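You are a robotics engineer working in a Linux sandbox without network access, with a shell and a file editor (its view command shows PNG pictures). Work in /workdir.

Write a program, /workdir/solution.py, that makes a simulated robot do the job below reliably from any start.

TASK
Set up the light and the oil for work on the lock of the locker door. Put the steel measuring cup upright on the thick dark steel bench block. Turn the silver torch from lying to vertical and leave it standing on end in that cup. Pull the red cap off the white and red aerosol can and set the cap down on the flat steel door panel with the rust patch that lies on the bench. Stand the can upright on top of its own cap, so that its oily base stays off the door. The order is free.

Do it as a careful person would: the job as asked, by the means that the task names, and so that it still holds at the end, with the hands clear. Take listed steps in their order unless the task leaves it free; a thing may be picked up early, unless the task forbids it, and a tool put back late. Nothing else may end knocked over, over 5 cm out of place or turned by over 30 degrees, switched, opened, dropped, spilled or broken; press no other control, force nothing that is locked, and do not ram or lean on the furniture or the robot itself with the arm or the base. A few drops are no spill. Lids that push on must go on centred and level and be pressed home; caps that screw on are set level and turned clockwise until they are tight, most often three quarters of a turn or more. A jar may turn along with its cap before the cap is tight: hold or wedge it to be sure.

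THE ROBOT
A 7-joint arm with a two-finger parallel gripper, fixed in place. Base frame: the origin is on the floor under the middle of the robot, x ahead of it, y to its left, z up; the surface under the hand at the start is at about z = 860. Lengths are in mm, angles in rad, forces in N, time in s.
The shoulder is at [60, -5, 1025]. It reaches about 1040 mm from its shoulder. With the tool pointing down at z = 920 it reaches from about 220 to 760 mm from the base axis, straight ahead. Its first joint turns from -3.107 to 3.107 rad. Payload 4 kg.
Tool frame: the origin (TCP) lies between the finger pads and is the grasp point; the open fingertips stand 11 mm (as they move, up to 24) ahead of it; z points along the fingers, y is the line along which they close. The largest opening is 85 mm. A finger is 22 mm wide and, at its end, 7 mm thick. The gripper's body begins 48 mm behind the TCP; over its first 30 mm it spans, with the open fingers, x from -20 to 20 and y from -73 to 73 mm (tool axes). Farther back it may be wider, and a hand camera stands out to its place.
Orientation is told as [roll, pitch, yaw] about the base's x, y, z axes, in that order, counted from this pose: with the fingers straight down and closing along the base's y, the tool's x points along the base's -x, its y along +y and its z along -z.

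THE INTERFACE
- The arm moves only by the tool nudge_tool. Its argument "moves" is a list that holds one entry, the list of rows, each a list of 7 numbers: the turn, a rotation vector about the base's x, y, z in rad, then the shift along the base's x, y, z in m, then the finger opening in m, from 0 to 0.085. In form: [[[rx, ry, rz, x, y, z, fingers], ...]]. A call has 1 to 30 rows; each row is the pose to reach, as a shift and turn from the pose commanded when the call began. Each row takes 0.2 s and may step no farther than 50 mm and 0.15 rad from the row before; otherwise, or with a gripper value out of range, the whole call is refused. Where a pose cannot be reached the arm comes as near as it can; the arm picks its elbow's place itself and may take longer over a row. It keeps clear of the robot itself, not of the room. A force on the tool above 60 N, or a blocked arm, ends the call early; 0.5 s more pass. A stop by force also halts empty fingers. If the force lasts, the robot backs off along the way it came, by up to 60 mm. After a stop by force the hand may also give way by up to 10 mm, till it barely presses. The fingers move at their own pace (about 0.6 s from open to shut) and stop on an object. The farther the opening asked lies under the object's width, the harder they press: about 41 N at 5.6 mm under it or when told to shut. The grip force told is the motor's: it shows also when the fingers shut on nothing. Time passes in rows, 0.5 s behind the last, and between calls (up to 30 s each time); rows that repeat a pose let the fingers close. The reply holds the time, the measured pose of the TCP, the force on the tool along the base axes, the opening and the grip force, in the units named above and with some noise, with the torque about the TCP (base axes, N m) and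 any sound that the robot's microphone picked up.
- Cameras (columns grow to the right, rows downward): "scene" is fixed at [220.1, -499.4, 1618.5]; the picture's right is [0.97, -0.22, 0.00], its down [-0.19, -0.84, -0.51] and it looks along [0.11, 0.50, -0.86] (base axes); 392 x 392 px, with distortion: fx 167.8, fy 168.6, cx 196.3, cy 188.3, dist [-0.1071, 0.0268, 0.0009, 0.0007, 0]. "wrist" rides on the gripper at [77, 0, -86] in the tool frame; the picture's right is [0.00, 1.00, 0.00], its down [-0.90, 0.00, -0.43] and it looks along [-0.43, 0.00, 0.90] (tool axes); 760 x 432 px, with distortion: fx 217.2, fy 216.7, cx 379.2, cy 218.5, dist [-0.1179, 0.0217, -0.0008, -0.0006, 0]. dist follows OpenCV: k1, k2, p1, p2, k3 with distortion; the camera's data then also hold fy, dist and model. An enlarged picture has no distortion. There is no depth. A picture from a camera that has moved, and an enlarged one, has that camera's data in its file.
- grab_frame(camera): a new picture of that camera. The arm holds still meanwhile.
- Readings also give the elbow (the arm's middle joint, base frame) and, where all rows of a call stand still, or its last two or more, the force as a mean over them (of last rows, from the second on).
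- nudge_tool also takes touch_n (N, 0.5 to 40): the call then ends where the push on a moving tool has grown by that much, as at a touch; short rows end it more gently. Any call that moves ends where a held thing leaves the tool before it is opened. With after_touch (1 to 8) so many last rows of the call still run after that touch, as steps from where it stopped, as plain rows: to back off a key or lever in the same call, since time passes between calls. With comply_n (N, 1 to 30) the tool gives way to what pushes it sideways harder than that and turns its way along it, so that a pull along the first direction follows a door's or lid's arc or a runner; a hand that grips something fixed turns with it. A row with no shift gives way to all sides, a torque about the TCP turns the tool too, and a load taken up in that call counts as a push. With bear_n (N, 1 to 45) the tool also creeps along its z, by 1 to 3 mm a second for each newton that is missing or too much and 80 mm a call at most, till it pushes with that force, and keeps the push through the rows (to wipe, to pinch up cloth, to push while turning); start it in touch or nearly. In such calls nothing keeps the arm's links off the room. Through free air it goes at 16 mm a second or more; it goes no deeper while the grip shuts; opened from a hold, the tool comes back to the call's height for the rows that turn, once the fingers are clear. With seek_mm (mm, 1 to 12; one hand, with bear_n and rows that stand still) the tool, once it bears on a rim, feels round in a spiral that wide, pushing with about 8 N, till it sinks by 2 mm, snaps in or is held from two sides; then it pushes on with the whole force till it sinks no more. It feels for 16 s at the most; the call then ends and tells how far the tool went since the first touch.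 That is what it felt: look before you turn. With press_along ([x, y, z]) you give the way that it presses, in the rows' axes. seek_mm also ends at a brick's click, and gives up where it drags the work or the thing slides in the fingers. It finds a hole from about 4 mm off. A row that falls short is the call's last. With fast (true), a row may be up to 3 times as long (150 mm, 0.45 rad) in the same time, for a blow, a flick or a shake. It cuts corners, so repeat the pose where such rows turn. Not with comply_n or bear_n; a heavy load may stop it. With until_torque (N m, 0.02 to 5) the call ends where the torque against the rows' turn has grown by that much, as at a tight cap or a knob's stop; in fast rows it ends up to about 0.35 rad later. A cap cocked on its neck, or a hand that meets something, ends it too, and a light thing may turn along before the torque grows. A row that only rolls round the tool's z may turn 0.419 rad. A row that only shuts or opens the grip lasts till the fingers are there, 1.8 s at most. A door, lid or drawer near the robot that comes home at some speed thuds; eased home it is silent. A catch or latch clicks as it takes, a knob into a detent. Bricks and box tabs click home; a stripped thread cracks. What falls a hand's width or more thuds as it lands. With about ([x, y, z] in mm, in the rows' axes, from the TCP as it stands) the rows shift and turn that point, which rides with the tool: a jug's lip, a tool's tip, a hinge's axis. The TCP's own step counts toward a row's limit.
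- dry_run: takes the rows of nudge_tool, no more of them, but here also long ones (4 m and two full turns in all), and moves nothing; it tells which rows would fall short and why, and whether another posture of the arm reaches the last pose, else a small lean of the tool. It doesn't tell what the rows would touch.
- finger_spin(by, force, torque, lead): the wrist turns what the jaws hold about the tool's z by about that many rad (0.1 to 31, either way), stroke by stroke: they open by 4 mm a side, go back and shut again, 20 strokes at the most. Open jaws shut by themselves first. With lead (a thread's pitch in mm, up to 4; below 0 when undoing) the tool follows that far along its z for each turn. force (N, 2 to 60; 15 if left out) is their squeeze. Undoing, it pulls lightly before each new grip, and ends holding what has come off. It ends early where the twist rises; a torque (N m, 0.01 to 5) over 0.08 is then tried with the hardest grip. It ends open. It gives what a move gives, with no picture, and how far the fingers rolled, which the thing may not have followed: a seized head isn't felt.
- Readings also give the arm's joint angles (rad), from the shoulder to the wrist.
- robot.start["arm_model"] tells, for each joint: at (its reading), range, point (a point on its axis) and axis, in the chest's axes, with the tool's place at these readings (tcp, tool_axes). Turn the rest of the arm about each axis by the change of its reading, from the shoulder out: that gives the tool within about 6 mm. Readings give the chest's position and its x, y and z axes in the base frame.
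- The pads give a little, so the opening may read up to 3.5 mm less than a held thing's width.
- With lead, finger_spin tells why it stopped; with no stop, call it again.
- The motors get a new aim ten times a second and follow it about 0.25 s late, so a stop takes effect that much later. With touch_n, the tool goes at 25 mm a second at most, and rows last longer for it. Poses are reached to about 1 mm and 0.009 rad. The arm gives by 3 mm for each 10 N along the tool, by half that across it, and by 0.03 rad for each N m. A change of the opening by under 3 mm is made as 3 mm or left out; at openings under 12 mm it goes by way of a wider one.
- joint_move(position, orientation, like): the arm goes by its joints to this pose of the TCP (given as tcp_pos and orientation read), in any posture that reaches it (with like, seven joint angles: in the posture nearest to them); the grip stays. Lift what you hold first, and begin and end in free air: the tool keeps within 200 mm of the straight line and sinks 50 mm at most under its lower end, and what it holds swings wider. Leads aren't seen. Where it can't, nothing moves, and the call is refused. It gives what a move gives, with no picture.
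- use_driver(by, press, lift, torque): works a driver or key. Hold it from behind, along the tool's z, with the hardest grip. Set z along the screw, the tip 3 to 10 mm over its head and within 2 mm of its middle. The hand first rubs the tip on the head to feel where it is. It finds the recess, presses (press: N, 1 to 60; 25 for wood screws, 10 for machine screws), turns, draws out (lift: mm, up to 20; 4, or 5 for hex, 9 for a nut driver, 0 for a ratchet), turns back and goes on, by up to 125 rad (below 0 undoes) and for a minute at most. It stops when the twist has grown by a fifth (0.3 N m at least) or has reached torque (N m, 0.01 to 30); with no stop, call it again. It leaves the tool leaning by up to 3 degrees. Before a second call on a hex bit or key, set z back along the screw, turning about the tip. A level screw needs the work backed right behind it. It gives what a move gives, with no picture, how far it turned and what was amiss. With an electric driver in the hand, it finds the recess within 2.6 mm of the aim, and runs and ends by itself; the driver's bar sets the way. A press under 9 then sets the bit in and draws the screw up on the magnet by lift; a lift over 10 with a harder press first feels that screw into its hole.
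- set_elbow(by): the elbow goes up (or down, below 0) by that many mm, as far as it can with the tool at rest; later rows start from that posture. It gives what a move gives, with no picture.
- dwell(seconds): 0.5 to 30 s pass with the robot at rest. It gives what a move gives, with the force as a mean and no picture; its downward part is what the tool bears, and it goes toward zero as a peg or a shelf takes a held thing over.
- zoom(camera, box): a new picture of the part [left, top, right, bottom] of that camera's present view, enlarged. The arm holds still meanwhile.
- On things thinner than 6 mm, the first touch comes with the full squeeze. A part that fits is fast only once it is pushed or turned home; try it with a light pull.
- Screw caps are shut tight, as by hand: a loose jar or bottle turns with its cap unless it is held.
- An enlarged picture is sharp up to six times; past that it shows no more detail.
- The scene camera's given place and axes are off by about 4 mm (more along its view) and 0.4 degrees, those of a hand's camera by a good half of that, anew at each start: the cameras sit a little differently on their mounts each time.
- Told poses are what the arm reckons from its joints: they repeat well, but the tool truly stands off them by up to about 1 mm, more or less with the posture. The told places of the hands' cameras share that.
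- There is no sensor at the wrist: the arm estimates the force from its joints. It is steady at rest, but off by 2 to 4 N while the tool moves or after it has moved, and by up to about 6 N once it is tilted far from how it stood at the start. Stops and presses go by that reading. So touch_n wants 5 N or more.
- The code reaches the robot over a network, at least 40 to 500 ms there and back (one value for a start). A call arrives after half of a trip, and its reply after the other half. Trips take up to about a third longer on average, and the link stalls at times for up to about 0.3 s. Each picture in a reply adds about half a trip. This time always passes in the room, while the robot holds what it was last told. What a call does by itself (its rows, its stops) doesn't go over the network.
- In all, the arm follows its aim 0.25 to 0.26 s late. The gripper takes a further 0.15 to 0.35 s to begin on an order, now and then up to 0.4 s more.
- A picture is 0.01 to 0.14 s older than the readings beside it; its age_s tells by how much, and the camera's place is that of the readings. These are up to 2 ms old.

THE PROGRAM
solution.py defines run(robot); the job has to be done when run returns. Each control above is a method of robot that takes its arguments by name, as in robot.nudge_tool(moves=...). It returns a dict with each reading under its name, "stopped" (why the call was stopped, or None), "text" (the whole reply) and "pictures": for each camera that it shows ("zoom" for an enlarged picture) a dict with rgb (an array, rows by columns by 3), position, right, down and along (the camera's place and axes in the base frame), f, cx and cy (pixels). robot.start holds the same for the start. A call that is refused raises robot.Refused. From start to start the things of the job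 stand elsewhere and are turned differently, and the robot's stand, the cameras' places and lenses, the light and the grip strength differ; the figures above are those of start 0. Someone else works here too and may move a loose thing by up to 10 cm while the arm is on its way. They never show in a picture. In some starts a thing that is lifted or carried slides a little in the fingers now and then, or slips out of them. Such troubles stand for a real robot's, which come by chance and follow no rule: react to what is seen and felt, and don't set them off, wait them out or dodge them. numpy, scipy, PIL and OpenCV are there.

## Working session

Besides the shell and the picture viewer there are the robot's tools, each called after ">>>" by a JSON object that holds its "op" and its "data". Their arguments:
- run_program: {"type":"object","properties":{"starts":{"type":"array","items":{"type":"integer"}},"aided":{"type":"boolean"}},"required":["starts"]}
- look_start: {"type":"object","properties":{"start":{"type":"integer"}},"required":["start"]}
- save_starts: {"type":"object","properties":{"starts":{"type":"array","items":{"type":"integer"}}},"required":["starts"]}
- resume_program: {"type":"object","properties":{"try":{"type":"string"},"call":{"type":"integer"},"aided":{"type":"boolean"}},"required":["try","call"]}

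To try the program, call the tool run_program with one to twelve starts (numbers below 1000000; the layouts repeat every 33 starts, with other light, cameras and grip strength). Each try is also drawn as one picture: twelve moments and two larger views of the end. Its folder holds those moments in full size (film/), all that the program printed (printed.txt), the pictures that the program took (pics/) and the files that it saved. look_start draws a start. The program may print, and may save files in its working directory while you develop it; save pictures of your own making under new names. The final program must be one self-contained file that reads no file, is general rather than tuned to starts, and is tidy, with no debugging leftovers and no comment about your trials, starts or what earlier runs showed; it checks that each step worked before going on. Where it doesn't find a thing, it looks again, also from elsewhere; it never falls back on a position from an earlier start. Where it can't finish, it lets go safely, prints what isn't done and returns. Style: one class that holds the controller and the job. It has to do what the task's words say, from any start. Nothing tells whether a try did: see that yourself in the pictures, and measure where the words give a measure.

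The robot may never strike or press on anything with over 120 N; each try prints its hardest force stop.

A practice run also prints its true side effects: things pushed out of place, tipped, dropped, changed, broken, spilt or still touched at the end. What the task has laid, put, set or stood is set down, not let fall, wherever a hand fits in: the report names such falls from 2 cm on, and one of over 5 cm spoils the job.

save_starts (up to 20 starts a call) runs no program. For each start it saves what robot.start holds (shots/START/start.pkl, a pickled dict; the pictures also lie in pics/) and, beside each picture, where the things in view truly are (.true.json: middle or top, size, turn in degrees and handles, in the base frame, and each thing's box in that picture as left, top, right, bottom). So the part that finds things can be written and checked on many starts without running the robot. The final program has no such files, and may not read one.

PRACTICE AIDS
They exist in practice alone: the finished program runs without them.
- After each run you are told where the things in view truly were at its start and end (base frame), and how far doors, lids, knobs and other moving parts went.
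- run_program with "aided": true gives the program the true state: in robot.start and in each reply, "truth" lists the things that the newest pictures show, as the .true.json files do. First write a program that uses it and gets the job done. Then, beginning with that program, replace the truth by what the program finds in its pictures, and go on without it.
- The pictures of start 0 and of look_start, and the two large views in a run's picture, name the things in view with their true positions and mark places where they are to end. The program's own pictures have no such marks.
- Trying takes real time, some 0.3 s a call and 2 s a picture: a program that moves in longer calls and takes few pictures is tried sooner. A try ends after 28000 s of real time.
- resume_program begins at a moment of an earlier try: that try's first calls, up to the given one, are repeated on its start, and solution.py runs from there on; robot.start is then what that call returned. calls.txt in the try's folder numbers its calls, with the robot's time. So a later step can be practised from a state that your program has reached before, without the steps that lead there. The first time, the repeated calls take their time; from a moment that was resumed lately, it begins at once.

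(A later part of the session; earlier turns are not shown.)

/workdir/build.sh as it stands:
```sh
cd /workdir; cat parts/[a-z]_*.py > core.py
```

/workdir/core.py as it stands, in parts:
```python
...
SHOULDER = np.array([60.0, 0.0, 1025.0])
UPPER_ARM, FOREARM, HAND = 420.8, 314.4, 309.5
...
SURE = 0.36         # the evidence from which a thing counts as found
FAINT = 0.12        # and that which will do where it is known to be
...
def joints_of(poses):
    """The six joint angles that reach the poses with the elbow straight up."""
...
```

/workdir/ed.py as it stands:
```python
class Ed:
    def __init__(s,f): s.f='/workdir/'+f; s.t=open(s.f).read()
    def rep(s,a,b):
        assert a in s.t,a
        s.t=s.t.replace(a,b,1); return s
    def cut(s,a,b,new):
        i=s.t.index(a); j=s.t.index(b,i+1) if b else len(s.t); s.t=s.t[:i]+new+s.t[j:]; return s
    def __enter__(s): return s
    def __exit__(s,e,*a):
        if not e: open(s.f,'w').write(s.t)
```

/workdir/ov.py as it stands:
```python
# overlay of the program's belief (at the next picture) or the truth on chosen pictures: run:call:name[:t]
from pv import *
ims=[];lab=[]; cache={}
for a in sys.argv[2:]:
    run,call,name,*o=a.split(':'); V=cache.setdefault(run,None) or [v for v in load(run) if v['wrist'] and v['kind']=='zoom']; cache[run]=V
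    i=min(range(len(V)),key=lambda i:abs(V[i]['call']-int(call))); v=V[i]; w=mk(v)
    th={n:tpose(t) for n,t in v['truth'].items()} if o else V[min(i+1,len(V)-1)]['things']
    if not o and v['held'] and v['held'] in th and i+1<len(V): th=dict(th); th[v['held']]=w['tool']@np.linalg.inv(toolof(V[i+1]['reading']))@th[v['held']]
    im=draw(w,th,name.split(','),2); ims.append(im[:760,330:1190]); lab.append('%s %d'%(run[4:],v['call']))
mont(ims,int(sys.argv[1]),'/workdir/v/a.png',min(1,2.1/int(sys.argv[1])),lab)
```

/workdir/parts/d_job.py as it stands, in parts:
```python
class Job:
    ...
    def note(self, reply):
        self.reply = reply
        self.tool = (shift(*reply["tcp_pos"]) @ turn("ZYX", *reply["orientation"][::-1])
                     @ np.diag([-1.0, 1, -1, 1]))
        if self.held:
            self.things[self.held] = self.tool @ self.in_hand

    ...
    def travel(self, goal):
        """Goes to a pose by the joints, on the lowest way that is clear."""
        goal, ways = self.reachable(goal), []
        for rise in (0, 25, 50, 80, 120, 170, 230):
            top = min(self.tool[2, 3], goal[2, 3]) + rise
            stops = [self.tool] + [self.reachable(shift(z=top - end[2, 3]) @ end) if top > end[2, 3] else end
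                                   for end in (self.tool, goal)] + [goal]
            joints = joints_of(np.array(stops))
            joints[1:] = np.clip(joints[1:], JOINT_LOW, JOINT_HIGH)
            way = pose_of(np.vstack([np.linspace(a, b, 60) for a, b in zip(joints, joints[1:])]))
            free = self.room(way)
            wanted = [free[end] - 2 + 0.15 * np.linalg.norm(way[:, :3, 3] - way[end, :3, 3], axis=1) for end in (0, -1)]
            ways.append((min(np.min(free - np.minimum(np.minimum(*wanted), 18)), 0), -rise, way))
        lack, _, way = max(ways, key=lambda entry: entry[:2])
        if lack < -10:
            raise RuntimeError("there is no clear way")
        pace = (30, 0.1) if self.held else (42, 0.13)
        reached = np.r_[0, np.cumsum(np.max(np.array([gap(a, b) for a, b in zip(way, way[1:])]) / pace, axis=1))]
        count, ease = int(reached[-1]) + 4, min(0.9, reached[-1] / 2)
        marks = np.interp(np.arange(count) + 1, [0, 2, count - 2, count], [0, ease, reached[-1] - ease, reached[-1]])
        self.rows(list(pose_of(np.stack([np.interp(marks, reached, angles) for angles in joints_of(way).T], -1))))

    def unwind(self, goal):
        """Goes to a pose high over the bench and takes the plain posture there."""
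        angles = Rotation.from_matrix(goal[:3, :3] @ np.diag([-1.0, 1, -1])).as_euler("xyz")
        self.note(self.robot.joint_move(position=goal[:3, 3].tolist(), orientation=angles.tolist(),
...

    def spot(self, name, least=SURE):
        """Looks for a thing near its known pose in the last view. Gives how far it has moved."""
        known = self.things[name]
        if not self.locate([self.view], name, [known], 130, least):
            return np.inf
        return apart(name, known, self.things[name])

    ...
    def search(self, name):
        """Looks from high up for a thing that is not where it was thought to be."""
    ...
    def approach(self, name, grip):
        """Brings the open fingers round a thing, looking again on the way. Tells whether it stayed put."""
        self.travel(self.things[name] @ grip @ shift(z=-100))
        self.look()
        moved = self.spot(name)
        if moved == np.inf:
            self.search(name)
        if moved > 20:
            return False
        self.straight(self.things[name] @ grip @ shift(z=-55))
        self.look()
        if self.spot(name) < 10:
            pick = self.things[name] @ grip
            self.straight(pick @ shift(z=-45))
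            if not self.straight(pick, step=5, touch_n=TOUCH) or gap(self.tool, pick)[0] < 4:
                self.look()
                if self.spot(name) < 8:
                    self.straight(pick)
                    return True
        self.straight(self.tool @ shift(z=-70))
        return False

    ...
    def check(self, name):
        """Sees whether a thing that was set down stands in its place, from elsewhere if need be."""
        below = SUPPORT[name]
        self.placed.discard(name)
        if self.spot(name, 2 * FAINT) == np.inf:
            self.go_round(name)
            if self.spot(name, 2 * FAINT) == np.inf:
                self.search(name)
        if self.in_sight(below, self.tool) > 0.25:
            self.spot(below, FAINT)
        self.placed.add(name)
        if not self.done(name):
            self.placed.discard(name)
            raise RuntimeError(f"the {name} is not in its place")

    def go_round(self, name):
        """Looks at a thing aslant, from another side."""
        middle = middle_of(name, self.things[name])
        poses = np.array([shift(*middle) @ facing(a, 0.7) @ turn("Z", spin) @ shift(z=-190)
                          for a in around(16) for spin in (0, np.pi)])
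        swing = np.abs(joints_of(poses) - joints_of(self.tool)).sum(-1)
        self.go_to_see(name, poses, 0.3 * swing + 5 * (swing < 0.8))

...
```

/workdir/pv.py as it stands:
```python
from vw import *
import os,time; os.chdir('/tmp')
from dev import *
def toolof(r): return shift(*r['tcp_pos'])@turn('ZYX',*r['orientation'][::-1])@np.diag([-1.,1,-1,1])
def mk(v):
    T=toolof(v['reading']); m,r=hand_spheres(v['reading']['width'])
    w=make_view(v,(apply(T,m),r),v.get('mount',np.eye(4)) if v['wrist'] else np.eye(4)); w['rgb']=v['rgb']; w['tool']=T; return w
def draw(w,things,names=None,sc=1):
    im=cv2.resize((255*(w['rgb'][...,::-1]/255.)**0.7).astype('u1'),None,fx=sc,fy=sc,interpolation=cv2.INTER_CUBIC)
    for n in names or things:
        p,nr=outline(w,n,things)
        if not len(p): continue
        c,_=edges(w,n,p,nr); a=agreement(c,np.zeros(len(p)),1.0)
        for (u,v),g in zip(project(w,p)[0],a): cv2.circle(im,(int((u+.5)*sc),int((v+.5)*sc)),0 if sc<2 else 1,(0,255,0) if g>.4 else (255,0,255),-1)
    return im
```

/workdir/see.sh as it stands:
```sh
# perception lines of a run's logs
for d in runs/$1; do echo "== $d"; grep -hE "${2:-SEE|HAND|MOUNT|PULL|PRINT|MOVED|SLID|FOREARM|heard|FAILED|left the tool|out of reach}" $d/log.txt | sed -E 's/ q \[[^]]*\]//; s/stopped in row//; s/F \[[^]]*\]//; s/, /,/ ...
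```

```bash
cd /workdir && for s in 2 3; do grep -vE "SEE|HAND|zoom|MOUNT" runs/020_start$s/log.txt | sed -E 's/ F \[.*(FOREARM.*)/ \1/; s/ F \[.*//; s/, /,/g' | awk '$1>'$([ $s = 2 ] && echo 272 || echo 275) | grep -E "travel|FOREARM" | cut -c1-120 | head -10; echo; done
```

```text
273 t613  search overviews travel [343,253,1230.2] q [-0.1,0.2,-0.8,1.2,-0.2,1.8,1.2]
275 t616  search overviews travel [368,223,1230.0] q [-0.1,-0.0,-0.6,1.3,-0.0,1.5,0.0]
277 t620  search overviews travel [425,104,1229.9] q [0.1,0.2,-0.5,1.2,0.4,1.8,-1.4]
279 t625 take approach travel [466,164,1001.6] q [-0.0,0.4,-0.6,1.6,0.2,1.2,-1.5]
290 t644 t carry go_to_see travel [217,522,1065.2] q [0.8,0.8,-1.0,1.0,0.6,1.7,-0.2]
291 t645 t carry go_to_see travel [218,521,979.5] q [0.8,0.8,-1.0,1.2,0.6,1.4,-0.2]
293 t648 go put travel [159,539,981.6] q [0.9,0.8,-1.0,1.2,0.6,1.5,-0.3]
304 t666 take approach travel [782,-171,983.5] q [-0.3,1.2,-0.8,0.2,0.7,1.7,1.0]
315 t683 t carry go_to_see travel [565,414,1032.2] q [0.1,1.3,-1.4,0.5,0.3,1.7,1.2]
316 t687 t carry go_to_see travel [307,588,1068.5] q [0.4,1.6,-1.7,0.8,0.0,1.5,1.5] FOREARM 5

276 t685  search overviews travel [366,225,1229.5] q [-0.3,0.2,-0.9,1.1,-0.1,1.8,1.2]
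278 t689  search overviews travel [387,194,1230.5] q [-0.2,-0.0,-0.7,1.3,-0.0,1.5,0.0]
280 t693  search overviews travel [434,70,1230.4] q [-0.0,0.2,-0.6,1.2,0.4,1.8,-1.5]
282 t698 take approach travel [588,151,1000.9] q [-0.0,0.7,-0.6,1.1,0.4,1.4,-1.5]
293 t720 t carry go_to_see travel [319,404,1085.2] q [0.4,0.6,-1.2,1.2,0.6,1.6,-0.1]
294 t724 t carry go_to_see travel [138,432,979.9] q [0.6,0.8,-1.5,1.7,0.9,1.4,0.5]
305 t744 take approach travel [628,52,989.3] q [0.0,0.7,-0.5,1.2,0.7,1.4,-1.5]
306 t745 take approach travel [646,-48,978.1] q [-0.1,0.7,-0.4,1.1,0.6,1.4,-1.8]
317 t765 t carry go_to_see travel [326,390,1121.8] q [0.1,0.7,-0.9,1.1,-0.2,1.6,-1.5]
318 t768 t carry go_to_see travel [164,461,1071.9] q [0.2,0.9,-1.1,1.6,-0.5,1.2,-1.3]
```

```bash
cd /workdir && python - <<'E'
from ed import Ed
with Ed('parts/d_job.py') as e:
    e.rep('''joints_of(way).T], -1))))
''','''joints_of(way).T], -1))))
        sag = SHOULDER[2] + UPPER_ARM * np.cos(joints_of(self.tool)[1]) - self.reply["elbow"][2]
        if sag > 12:
            self.note(self.robot.set_elbow(by=float(sag)))
''')
    e.rep('''        moved = self.spot(name)
        if moved == np.inf:
            self.search(name)
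        if moved > 20:''','''        moved = self.spot(name)
        if moved == np.inf:
            self.search(name)
        if moved > 20:''')
    e.rep('def spot(self, name, least=SURE):','def spot(self, name, least=2 * FAINT):')
    e.rep('''        if self.spot(name, 2 * FAINT) == np.inf:
            self.go_round(name)
            if self.spot(name, 2 * FAINT) == np.inf:''','''        if self.spot(name) == np.inf:
            self.go_round(name)
            if self.spot(name) == np.inf:''')
E
sh build.sh; cat solution.py
```

```text
import sys; sys.path.insert(0,'/workdir')
from dev import *
def run(robot): go(Logged,robot)
```

>>> {"op": "run_program", "data": {"starts": [2,3,5,10], "aided": true}}

```text
start 2: the program ran to its end; ended at 168 s after 111 calls; force stops 0; side effects: none; picture: runs/021_start2/film.png
truly, at the start (base frame, mm): measuring cup middle [511.0, 148.0, 886.0], turned -65.0 degrees; steel bench block middle [124.0, 544.0, 885.0], turned -118.0 degrees; torch middle [794.0, -176.0, 882.0], turned 44.0 degrees; penetrating oil can middle [409.0, 253.0, 941.0], turned -62.0 degrees; locker box door panel middle [466.0, 574.0, 870.0], turned -47.0 degrees; lid middle [409.0, 253.0, 1013.0], turned -62.0 degrees
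truly, at the end (base frame, mm): measuring cup middle [135.0, 582.0, 936.0], turned 70.0 degrees; steel bench block middle [124.0, 544.0, 885.0], turned -118.0 degrees; torch middle [118.0, 547.0, 997.0], turned 149.0 degrees; penetrating oil can middle [493.0, 548.0, 1006.0], turned 0.0 degrees; locker box door panel middle [466.0, 574.0, 870.0], turned -47.0 degrees; lid middle [490.0, 549.0, 903.0], turned -56.0 degrees; locker box door stop middle [619.0, 630.0, 985.0], turned to 40.0 degrees (shut -45.0, open 60.0); left fixing tab middle [709.0, 666.0, 1125.0], turned to 50.0 degrees (shut 0.0, open 60.0); spare locker key middle [562.0, 371.0, 862.0], turned 25.0 degrees; locker box hinge middle [805.0, 444.0, 985.0], turned to 0.0 degrees (shut 0.0, open 95.0); hinge screw middle [619.0, 320.0, 865.0], turned -25.0 degrees; hinge screw middle [651.0, 348.0, 865.0], turned -105.0 degrees; screw tray middle [661.0, 308.0, 869.0], turned -45.0 degrees; right fixing tab middle [871.0, 504.0, 1125.0], turned to 50.0 degrees (shut 0.0, open 60.0); steel locker box middle [805.0, 595.0, 987.0], turned -45.0 degrees; screwdriver middle [787.0, 213.0, 872.0], turned 35.0 degrees
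truly, parts that move: locker box door stop turns from -45 (shut) to 60 (open) degrees: 40 at the start, 40 to 40 on the way, 40 at the end; middle bench drawer slides from 0 (shut) to 320 (open) mm: 0 at the start, 0 to 0 on the way, 0 at the end; left bench drawer slides from 0 (shut) to 320 (open) mm: 0 at the start, 0 to 0 on the way, 0 at the end; locker box hinge turns from 0 (shut) to 95 (open) degrees: 0 at the start, 0 to 0 on the way, 0 at the end; locker box door lock barrel turns from 0 (shut) to 360 (open) degrees: -0 at the start, -0 to -0 on the way, 0 at the end; left fixing tab turns from 0 (shut) to 60 (open) degrees: 50 at the start, 50 to 50 on the way, 50 at the end; vice jaw slides from 0 (shut) to 80 (open) mm: 0 at the start, 0 to 0 on the way, 0 at the end; vice screw bar turns from 0 (shut) to 200 (open) degrees: 0 at the start, 0 to 0 on the way, 0 at the end

start 3: the program ran to its end; ended at 216 s after 121 calls; force stops 0; side effects: none; picture: runs/021_start3/film.png
truly, at the start (base frame, mm): measuring cup middle [524.0, 108.0, 886.0], turned -147.0 degrees; steel bench block middle [153.0, 464.0, 885.0], turned 42.0 degrees; torch middle [649.0, -89.0, 882.0], turned 99.0 degrees; penetrating oil can middle [438.0, 223.0, 941.0], turned 25.0 degrees; locker box door panel middle [501.0, 539.0, 870.0], turned -47.0 degrees; lid middle [438.0, 223.0, 1013.0], turned 25.0 degrees
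truly, at the end (base frame, mm): measuring cup middle [171.0, 501.0, 936.0], turned 65.0 degrees; steel bench block middle [153.0, 464.0, 885.0], turned 42.0 degrees; torch middle [151.0, 464.0, 997.0], turned 144.0 degrees; penetrating oil can middle [500.0, 540.0, 1006.0], turned 101.0 degrees; locker box door panel middle [501.0, 539.0, 870.0], turned -47.0 degrees; lid middle [500.0, 540.0, 903.0], turned 40.0 degrees; locker box door stop middle [654.0, 594.0, 985.0], turned to 40.0 degrees (shut -45.0, open 60.0); spare locker key middle [597.0, 336.0, 862.0], turned 25.0 degrees; left fixing tab middle [744.0, 631.0, 1125.0], turned to 50.0 degrees (shut 0.0, open 60.0); sanding block middle [297.0, 721.0, 875.0], turned 40.0 degrees; hinge screw middle [654.0, 285.0, 865.0], turned -25.0 degrees; screw tray middle [697.0, 272.0, 869.0], turned -45.0 degrees
truly, parts that move: middle bench drawer slides from 0 (shut) to 320 (open) mm: 0 at the start, 0 to 0 on the way, 0 at the end; locker box door stop turns from -45 (shut) to 60 (open) degrees: 40 at the start, 40 to 40 on the way, 40 at the end; left bench drawer slides from 0 (shut) to 320 (open) mm: 0 at the start, 0 to 0 on the way, 0 at the end; locker box door lock barrel turns from 0 (shut) to 360 (open) degrees: -0 at the start, -0 to -0 on the way, 0 at the end; locker box hinge turns from 0 (shut) to 95 (open) degrees: 0 at the start, 0 to 0 on the way, 0 at the end; left fixing tab turns from 0 (shut) to 60 (open) degrees: 50 at the start, 50 to 50 on the way, 50 at the end; right fixing tab turns from 0 (shut) to 60 (open) degrees: 50 at the start, 50 to 50 on the way, 50 at the end; right bench drawer slides from 0 (shut) to 320 (open) mm: 0 at the start, 0 to 0 on the way, 0 at the end

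start 5: the program ran to its end; ended at 421 s after 183 calls; force stops 0; side effects: none; picture: runs/021_start5/film.png
truly, at the start (base frame, mm): measuring cup middle [499.0, 105.0, 886.0], turned -102.0 degrees; steel bench block middle [172.0, 493.0, 885.0], turned -104.0 degrees; torch middle [784.0, -166.0, 882.0], turned -58.0 degrees; penetrating oil can middle [416.0, 216.0, 941.0], turned 3.0 degrees; locker box door panel middle [466.0, 503.0, 870.0], turned -47.0 degrees; lid middle [416.0, 216.0, 1013.0], turned 3.0 degrees
truly, at the end (base frame, mm): measuring cup middle [139.0, 522.0, 936.0], turned 139.0 degrees; steel bench block middle [172.0, 493.0, 885.0], turned -104.0 degrees; torch middle [177.0, 488.0, 997.0], turned 127.0 degrees; penetrating oil can middle [415.0, 220.0, 941.0], turned -11.0 degrees; locker box door panel middle [466.0, 503.0, 870.0], turned -47.0 degrees; lid middle [435.0, 629.0, 903.0], turned 32.0 degrees; sanding block middle [262.0, 686.0, 875.0], turned 40.0 degrees
truly, parts that move: locker box door stop turns from -45 (shut) to 60 (open) degrees: 40 at the start, 40 to 40 on the way, 40 at the end; middle bench drawer slides from 0 (shut) to 320 (open) mm: 0 at the start, 0 to 0 on the way, 0 at the end; locker box hinge turns from 0 (shut) to 95 (open) degrees: 0 at the start, 0 to 0 on the way, 0 at the end; left bench drawer slides from 0 (shut) to 320 (open) mm: 0 at the start, 0 to 0 on the way, 0 at the end; left fixing tab turns from 0 (shut) to 60 (open) degrees: 50 at the start, 50 to 50 on the way, 50 at the end; locker box door lock barrel turns from 0 (shut) to 360 (open) degrees: -0 at the start, -0 to -0 on the way, 0 at the end; right fixing tab turns from 0 (shut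) to 60 (open) degrees: 50 at the start, 50 to 50 on the way, 50 at the end; locker box door lock bolt slides from 0 (shut) to 11 (open) mm: 0 at the start, 0 to 0 on the way, 0 at the end
While moving the can: the can needs a new grip
While moving the cap: there is no grip for the cap
While moving the cap: there is no grip for the cap
While moving the cap: there is no grip for the cap
While moving the cap: there is no grip for the cap
While moving the cap: there is no grip for the cap
While moving the cup: the cup has left the fingers
Not done: the cap does not stand on the door.
Not done: the can does not stand on the cap.

start 10: the program ran to its end; ended at 224 s after 134 calls; force stops 0; side effects: none; picture: runs/021_start10/film.png
truly, at the start (base frame, mm): measuring cup middle [428.0, 110.0, 886.0], turned 57.0 degrees; steel bench block middle [270.0, 392.0, 885.0], turned -115.0 degrees; torch middle [534.0, 2.0, 882.0], turned 23.0 degrees; penetrating oil can middle [274.0, 192.0, 941.0], turned 31.0 degrees; locker box door panel middle [395.0, 574.0, 870.0], turned -47.0 degrees; lid middle [274.0, 192.0, 1013.0], turned 31.0 degrees
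truly, at the end (base frame, mm): measuring cup middle [279.0, 433.0, 936.0], turned 77.0 degrees; steel bench block middle [270.0, 392.0, 885.0], turned -115.0 degrees; torch middle [275.0, 394.0, 997.0], turned -151.0 degrees; penetrating oil can middle [398.0, 573.0, 1006.0], turned 75.0 degrees; locker box door panel middle [395.0, 574.0, 870.0], turned -47.0 degrees; lid middle [395.0, 574.0, 903.0], turned 52.0 degrees; locker box door stop middle [548.0, 630.0, 985.0], turned to 40.0 degrees (shut -45.0, open 60.0); left fixing tab middle [638.0, 666.0, 1125.0], turned to 50.0 degrees (shut 0.0, open 60.0); spare locker key middle [491.0, 371.0, 862.0], turned 25.0 degrees; locker box hinge middle [734.0, 444.0, 985.0], turned to 0.0 degrees (shut 0.0, open 95.0); screw tray middle [590.0, 308.0, 869.0], turned -45.0 degrees; right fixing tab middle [801.0, 504.0, 1125.0], turned to 50.0 degrees (shut 0.0, open 60.0); steel locker box middle [734.0, 595.0, 987.0], turned -45.0 degrees
truly, parts that move: middle bench drawer slides from 0 (shut) to 320 (open) mm: 0 at the start, 0 to 0 on the way, 0 at the end; left bench drawer slides from 0 (shut) to 320 (open) mm: 0 at the start, 0 to 0 on the way, 0 at the end; locker box door stop turns from -45 (shut) to 60 (open) degrees: 40 at the start, 40 to 40 on the way, 40 at the end; left fixing tab turns from 0 (shut) to 60 (open) degrees: 50 at the start, 50 to 50 on the way, 50 at the end; locker box hinge turns from 0 (shut) to 95 (open) degrees: 0 at the start, 0 to 0 on the way, 0 at the end; locker box door lock barrel turns from 0 (shut) to 360 (open) degrees: -0 at the start, -0 to -0 on the way, 0 at the end; right bench drawer slides from 0 (shut) to 320 (open) mm: 0 at the start, 0 to 0 on the way, 0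 at the end; right fixing tab turns from 0 (shut) to 60 (open) degrees: 50 at the start, 50 to 50 on the way, 50 at the end
While moving the torch: the torch has left the fingers
```

```bash
cd /workdir; python sm.py 021 24
```

```text
021_start2 cap0.43chec door0.78put block0.85surv cup0.37carr torch0.27chec can0.39appr pop1@1007.3 PULL [0.019 0.185]
021_start3 cap0.40chec door0.69carr block0.85chec cup0.32appr torch0.37chec can0.34appr pop1@1007.2 PULL [0.04  0.227] 
   64 t113 take approach straight MOVED cup [-8,69,0] dy-3 t0 
   65 zoom wrist  MOVED cup [-4,29,0] dy-2 t0 
   SEE take.approach cup 0.32 m0.02 err [8.2,-95.6,0.0] 5 WRONG UNSEEN 
   SEE take.approach cup 0.48 m0.13 err [-1.0,0.6,0.0] -70 WRONG 
   SEE take.approach cup 0.72 m0.05 err [-1.6,1.0,0.0] 14 WRONG
021_start5 cap0.56chec door0.70put block0.64put cup0.36carr torch0.30chec can0.38appr pop1@1007.2 PULL [0.033 0.179] 
   HAND take can 0.04 err [-5.3,5.0,27.9] 0 WRONG 
   48 t105 t carry go_to_see travel MOVED cap [-12,64,0] dy11 t0 
   HAND put.carry.go_to_see can 0.05 err [-7.3,-1.9,26.8] 0 WRONG 
   50 t109 t carry go_to_see travel MOVED cap [-18,62,0] dy4 t0 
   HAND put.carry.go_to_see can 0.31 err [-2.5,-1.2,10.7] 2 WRONG 
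   PRINT While moving the can: the can needs a new grip 
   PRINT While moving the cap: there is no grip for the cap 
   PRINT While moving the cap: there is no grip for the cap 
   PRINT While moving the cap: there is no grip for the cap 
   PRINT While moving the cap: there is no grip for the cap 
   PRINT While moving the cap: there is no grip for the cap slid cup 
   HAND take cup 0.57 err [1.8,-0.6,6.6] 1 WRONG slid cup 
   PRINT While moving the cup: the cup has left the fingers 
   155 t362 take approach straight MOVED torch [27,83,0] dy4 t0 slid tor 
   176 t408 go put straight [186,486,1040.2] w 28.3 32  | torch in hand [-9. -1. 11.] y130 t85 FOREARM 37 
   178 t410 go put straight [186,486,1037.9] w 28.3 33  | torch in hand [-9. -1. 11.] y131 t85 FOREARM 38 
   179 t415 go put straight [186,487,1006.1] w 28.3 32  20: the force | torch in hand [-10.  -2.  11.] y131 t85 FOREARM 25 
   181 t417 put release fingers [186,487,1006.1] w 58.8 0   FOREARM 25 
   182 t420 put release straight [275,442,1002.8] w 58.8 0   FOREARM 28
021_start10 cap0.47surv door0.43surv block0.59surv cup0.33chec torch0.32chec can0.41appr 
   SEE survey cap 0.47 m0.61 err [1.6,6.1,0.0] 0 WRONG 
   SEE survey cup 0.50 m0.25 err [1.7,7.5,0.0] 1 WRONG pop1@1006.4 PULL [0.015 0.143] 
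   84 t137 take approach straight MOVED torch [16,79,-2] dy15 t73 
   85 zoom wrist  MOVED torch [4,12,1] dy4 t70 
   SEE take.approach torch 0.55 m0.22 err [-0.2,6.4,-0.0] 3 WRONG 
   HAND take torch 0.52 err [-4.8,-0.1,-4.5] 71 WRONG slid tor 
   PRINT While moving the torch: the torch has left the fingers 
   HAND take torch 0.49 err [-2.1,-2.5,-4.6] 75 WRONG 
   HAND put.carry.go_to_see torch 0.14 err [-6.3,6.3,2.0] 2 WRONG 
   HAND put torch 0.14 err [-5.3,6.4,1.7] 1 WRONG 
   HAND put torch 0.07 err [-5.1,6.3,2.1] 2 WRONG/workdir/sm.py:15: DeprecationWarning: 'count' is passed as positional argument
  elif 'MOVED' in l and (not re.search(r'(grip|release) fingers',l) or max(map(abs,eval(re.search(r'MOVED \w+ (\[.*?\])',l)[1])))>5): out.append('\n   '+re.sub(r'\[.*?\] +w.*?MOVED','MOVED',l,1)[:130])
```

```bash
cd /workdir && sed -i 's/l,1)\[:130\]/l,count=1)[:130]/' sm.py; cat > lg.sh <<'E'
# log lines of a try between two calls
awk -v a=$2 -v b=$3 '$1+0>0{n=$1} n>=a&&n<=b' runs/$1/log.txt | sed -E 's/ q \[[^]]*\]//; s/, /,/g; s/stopped in row//' | grep -vE '^[0-9]+ zoom wrist *$' | cut -c1-170
E
sh lg.sh 021_start5 36 60
```

```text
  SEE put.check cap 0.56 m0.78 err [-0.2,-0.1,0.0] 0 
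  SEE put.check door 0.91 m0.55 err [-0.6,0.7,0.0] 0 
37 t86 take approach travel [362,277,1027.2] F [0,-2,-1] w 84.8 0  
  SEE take.approach can 0.53 m0.42 err [-0.0,-1.2,-1.0] 0 
39 t88 take approach straight [385,248,999.2] F [-1,-2,0] w 84.8 0  
  SEE take.approach can 0.46 m0.36 err [-0.1,-0.8,-1.0] 0 
41 t90 take approach straight [391,244,993.0] F [-1,-3,0] w 84.8 0  
42 t93 take approach straight [414,218,964.1] F [-1,-2,0] w 84.8 0  
  SEE take.approach can 0.38 m0.34 err [-0.5,-0.5,-1.0] 0 
44 t95 take approach straight [415,218,965.5] F [-1,-3,0] w 84.8 0  
45 t98 take grip fingers [414,218,965.7] F [-1,-2,0] w 65.5 32  
46 t100 go take straight [415,218,1027.4] F [2,-2,-3] w 66.0 32  | can in hand [36.  0. 40.] y-10 t0
47 zoom wrist | can in hand [36.  0. 40.] y-10 t0
  HAND take can 0.04 err [-5.3,5.0,27.9] 0 WRONG
48 t105 t carry go_to_see travel [463,503,1055.3] F [0,-2,-1] w 66.0 33  | can in hand [36. -0. 40.] y44 t0 MOVED cap [-12,64,0] dy11 t0
49 zoom wrist | can in hand [35.  1. 40.] y44 t0
  HAND put.carry.go_to_see can 0.05 err [-7.3,-1.9,26.8] 0 WRONG
  SEE put.carry cap 0.80 m0.69 err [-0.5,-0.1,0.0] 0 
50 t109 t carry go_to_see travel [451,567,1057.2] F [-2,-2,-1] w 66.0 33  | can in hand [36.  0. 40.] y48 t1 MOVED cap [-18,62,0] dy4 t0
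51 zoom wrist | can in hand [36.  0. 41.] y48 t1
  HAND put.carry.go_to_see can 0.31 err [-2.5,-1.2,10.7] 2 WRONG
  SEE put.carry cap 0.81 m0.71 err [-1.2,-0.5,0.0] 0 
52 t114 put put_back travel [412,220,1044.9] F [-1,-1,-1] w 66.0 32  | can in hand [36.  1. 40.] y-11 t2
53 t119 put put_back straight [412,222,995.4] F [-1,-2,-5] w 66.0 32  20: the force | can in hand [36.  1. 40.] y-11 t2
54 t121 put_back release fingers [412,222,995.7] F [0,-2,-1] w 85.2 0   MOVED can [-2,3,-1] dy0 t0
55 t124 ut_back release straight [362,278,1061.2] F [1,-2,-1] w 85.2 0  
PRINT While moving the can: the can needs a new grip
57 t126 go recover fingers [362,278,1061.1] F [0,-2,0] w 85.2 0  
58 t128 go recover straight [327,317,1137.2] F [-1,-3,0] w 85.2 0  
59 t132  search overviews travel [364,229,1230.2] F [-2,-2,-1] w 85.2 0  
```

```bash
cd /workdir && python ov.py 3 021_start5:43:can 021_start5:47:can 021_start5:49:can,cap 021_start5:51:can,cap 021_start10:112:torch 021_start10:118:torch
```

```text
(no output)
```

View /workdir/v/a.png

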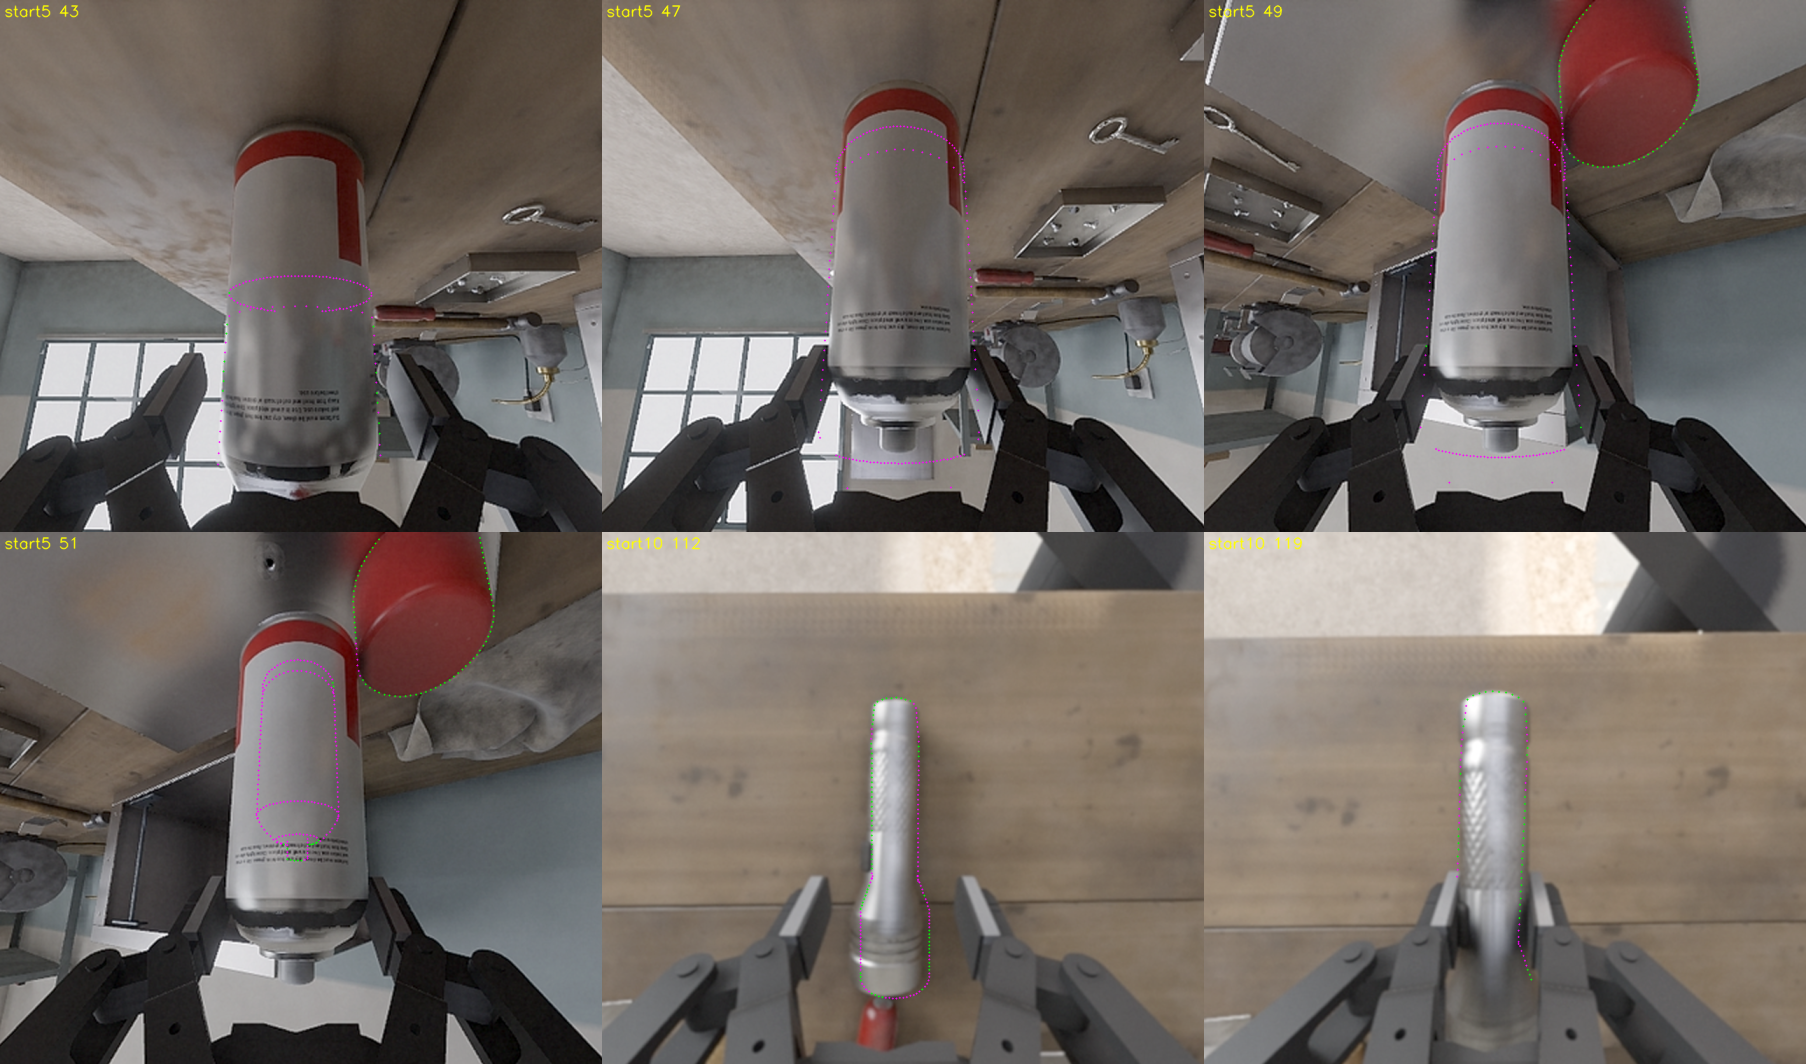

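```bash
cd /workdir && grep -H "SLID" runs/01[7-9]*/log.txt runs/02*/log.txt | sed -E 's/runs.//; s/.log.txt//; s/ \[[^|]*\|/ |/' | cut -c1-120; sh lg.sh 021_start10 86 96;  sh lg.sh 021_start10 117 132; python ov.py 3 021_start10:122:torch 021_start10:126:torch 021_start10:130:torch 021_start2:96:torch 021_start2:103:torch 021_start3:114:torch
```

```text
017_start10:48 t69 go put travel | can in hand [-24.  -0.  19.] y80 t1 SLID [-4. -0.  0.]
017_start5:51 t95 go put travel | can in hand [-24.  -0.  22.] y63 t5 SLID [-4. -0.  3.]
017_start5:75 t137 go put travel | cup in hand [-10.  75.  27.] y34 t5 SLID [ 1. -1.  5.]
017_start5:107 t198 go put straight | torch in hand [-8. -1.  6.] y131 t87 SLID [-4. -0.  0.]
018_start5:26 t77 t carry go_to_see travel | cup in hand [21. 71. 28.] y29 t3 SLID [ 2. -2.  6.]
018_start5:27 t80 t carry go_to_see travel | cup in hand [22. 71. 34.] y65 t1 SLID [1. 1. 6.]
018_start5:55 t131 t carry go_to_see travel | torch in hand [-108.  -57.  236.] y-18 t72 SLID [-108.  -56.  231.] heard:
019_start3:42 t77 _cap loosen_cap straight | cap in hand [ 1.  1. -9.] y27 t0 SLID [  1.   0. -11.]
019_start3:59 t98 _cap pull_cap loosen_cap | cap in hand [ -0.  -1. -15.] y25 t0 SLID [-1. -0. -6.] heard: snap
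019_start3:66 t108 _cap pull_cap loosen_cap | cap in hand [ -0.  -0. -17.] y26 t1 SLID [ 0. -1. -6.]
019_start5:70 t131 _cap loosen_cap straight | cap in hand [ 1.  1. -9.] y-5 t0 SLID [  0.   0. -11.]
019_start5:76 t142 _cap loosen_cap straight | cap in hand [  0.   0. -10.] y-5 t0 SLID [-0.  0. -3.]
019_start5:110 t197 _cap loosen_cap straight | cap in hand [ 1.  1. -8.] y-10 t0 SLID [ -0.  -0. -10.]
019_start5:130 t227 _cap pull_cap loosen_cap | cap in hand [  1.   0. -13.] y-10 t1 SLID [-0.  1. -3.] MOVED can [1, -3,
021_start10:99 t160 t carry go_to_see travel | torch in hand [-21.  -5. 120.] y45 t72 SLID [-26.  -2. 112.]
021_start5:116 zoom wrist | cup in hand [ 9. 76. 25.] y-103 t5 SLID [-0.  1. -4.]
021_start5:117 t275 t carry go_to_see travel | cup in hand [ 23.  49. 146.] y-62 t0 SLID [ 14. -27. 122.]
021_start5:170 t397 t carry go_to_see travel | torch in hand [-9. -1. 12.] y132 t86 SLID [-4.  0.  4.]
86 t139 take approach straight [563,16,1007.2] F [2,0,0] w 58.1 0  
87 t146 take approach travel [586,125,978.2] F [2,-1,-1] w 58.1 0  
88 t147 go take approach travel [586,125,978.2] F [2,-1,-1] w 58.1 0  
  SEE take.approach torch 0.56 m0.30 err [-2.0,2.5,-0.0] 4 
90 t149 take approach straight [573,111,936.3] F [2,-1,0] w 58.1 0  
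  SEE take.approach torch 0.58 m0.21 err [-1.5,3.3,-0.0] 4 
92 t150 take approach straight [571,109,926.8] F [2,-1,1] w 58.1 0  
93 t153 take approach straight [558,99,884.6] F [3,-1,0] w 58.1 0  
  SEE take.approach torch 0.54 m0.34 err [-0.8,4.0,-0.0] 4 
95 t155 take approach straight [558,99,884.7] F [2,0,0] w 58.1 0  
96 t156 take grip fingers [558,99,886.0] F [3,-1,3] w 29.7 40  
117 t194 take grip fingers [556,90,886.0] F [1,0,4] w 29.7 40  
118 t196 go take straight [555,91,945.8] F [3,0,-3] w 29.7 40  | torch in hand [ 4. -3.  8.] y47 t72
119 zoom wrist | torch in hand [ 4. -3.  8.] y47 t72
  HAND take torch 0.49 err [-2.1,-2.5,-4.6] 75 WRONG
120 t204 t carry go_to_see travel [301,362,1100.2] F [2,-3,-3] w 29.7 41  | torch in hand [ 5. -3.  8.] y110 t93
121 t205 t carry go_to_see travel [277,386,1069.2] F [1,-3,-2] w 29.7 40  | torch in hand [ 7. -3.  6.] y-114 t86
122 t207 t carry go_to_see travel [277,386,1069.0] F [0,-2,-3] w 29.7 40  | torch in hand [ 6. -3.  6.] y-114 t85
123 zoom wrist | torch in hand [ 6. -3.  6.] y-114 t85
  HAND put.carry.go_to_see torch 0.14 err [-6.3,6.3,2.0] 2 WRONG
  SEE put.carry cup 0.61 m0.25 err [0.7,2.2,0.0] -0 
124 t209 go put straight [279,384,1070.0] F [1,-2,-3] w 29.7 40  | torch in hand [ 6. -3.  7.] y-114 t85
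125 t210 go put straight [278,384,1036.8] F [2,-3,-3] w 29.7 40  | torch in hand [ 7. -3.  7.] y-113 t86
126 zoom wrist | torch in hand [ 6. -3.  7.] y-113 t86
  HAND put torch 0.14 err [-5.3,6.4,1.7] 1 WRONG
  SEE put cup 0.42 m0.06 err [0.5,2.3,0.0] -1 
127 t212 go put straight [278,384,1036.4] F [2,-2,-3] w 29.7 40  | torch in hand [ 7. -3.  6.] y-112 t86
128 t216 go put straight [278,385,1006.1] F [1,-2,0] w 29.7 40  18: the force | torch in hand [ 6. -3.  7.] y-115 t85
129 zoom wrist | torch in hand [ 6. -3.  7.] y-115 t85
  HAND put torch 0.07 err [-5.1,6.3,2.1] 2 WRONG
130 t218 put release fingers [278,385,1006.1] F [1,-2,0] w 58.3 0   MOVED torch [0,3,-1] dy-18 t87
131 t220 put release straight [359,338,1042.7] F [2,-2,-1] w 58.3 0  
  SEE put.check torch 0.32 m0.44 err [-2.5,1.3,1.7] 0 
  SEE put.check cup 0.33 m0.07 err [0.5,2.3,0.0] -1 
```

View /workdir/v/a.png

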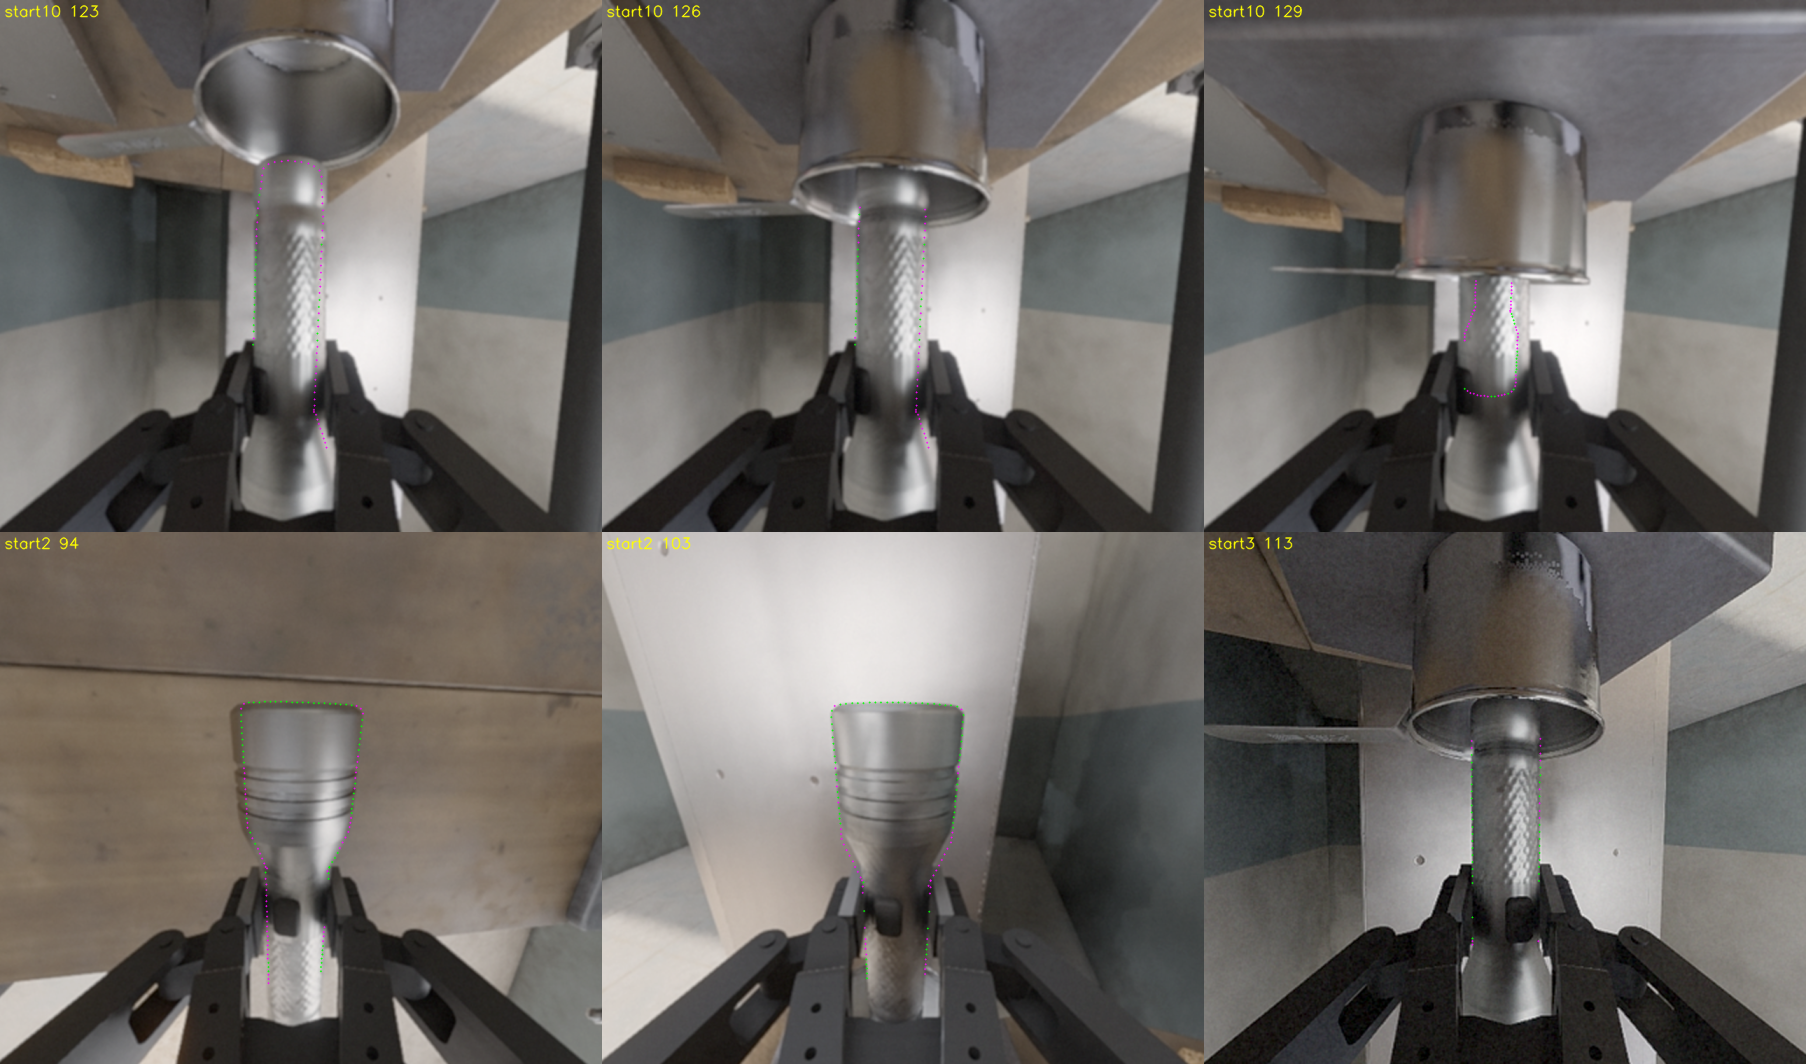

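```bash
cd /workdir && sh lg.sh 021_start3 61 80 | grep -E "SEE|MOVED|HAND"; python ov.py 3 021_start3:65:cup 021_start3:68:cup 021_start3:70:cup 021_start3:73:cup 021_start3:76:cup 021_start5:116:cup
```

```text
  SEE take.approach cup 0.76 m0.26 err [-1.9,-0.9,0.0] 0 
64 t113 take approach straight [588,150,957.3] F [1,1,0] w 34.4 0   MOVED cup [-8,69,0] dy-3 t0
65 zoom wrist  MOVED cup [-4,29,0] dy-2 t0
  SEE take.approach cup 0.32 m0.02 err [8.2,-95.6,0.0] 5 WRONG UNSEEN
  SEE take.approach cup 0.48 m0.13 err [-1.0,0.6,0.0] -70 WRONG 
  SEE take.approach cup 0.72 m0.05 err [-1.6,1.0,0.0] 14 WRONG 
  SEE take.approach cup 0.78 m0.18 err [-1.8,0.0,0.0] 1 
  SEE take.approach cup 0.77 m0.20 err [-2.1,-0.3,0.0] 1 
  SEE take.approach cup 0.73 m0.20 err [-1.9,-0.1,0.0] 0 
  SEE take.approach cup 0.66 m0.32 err [-0.7,-1.1,0.0] -1 
```

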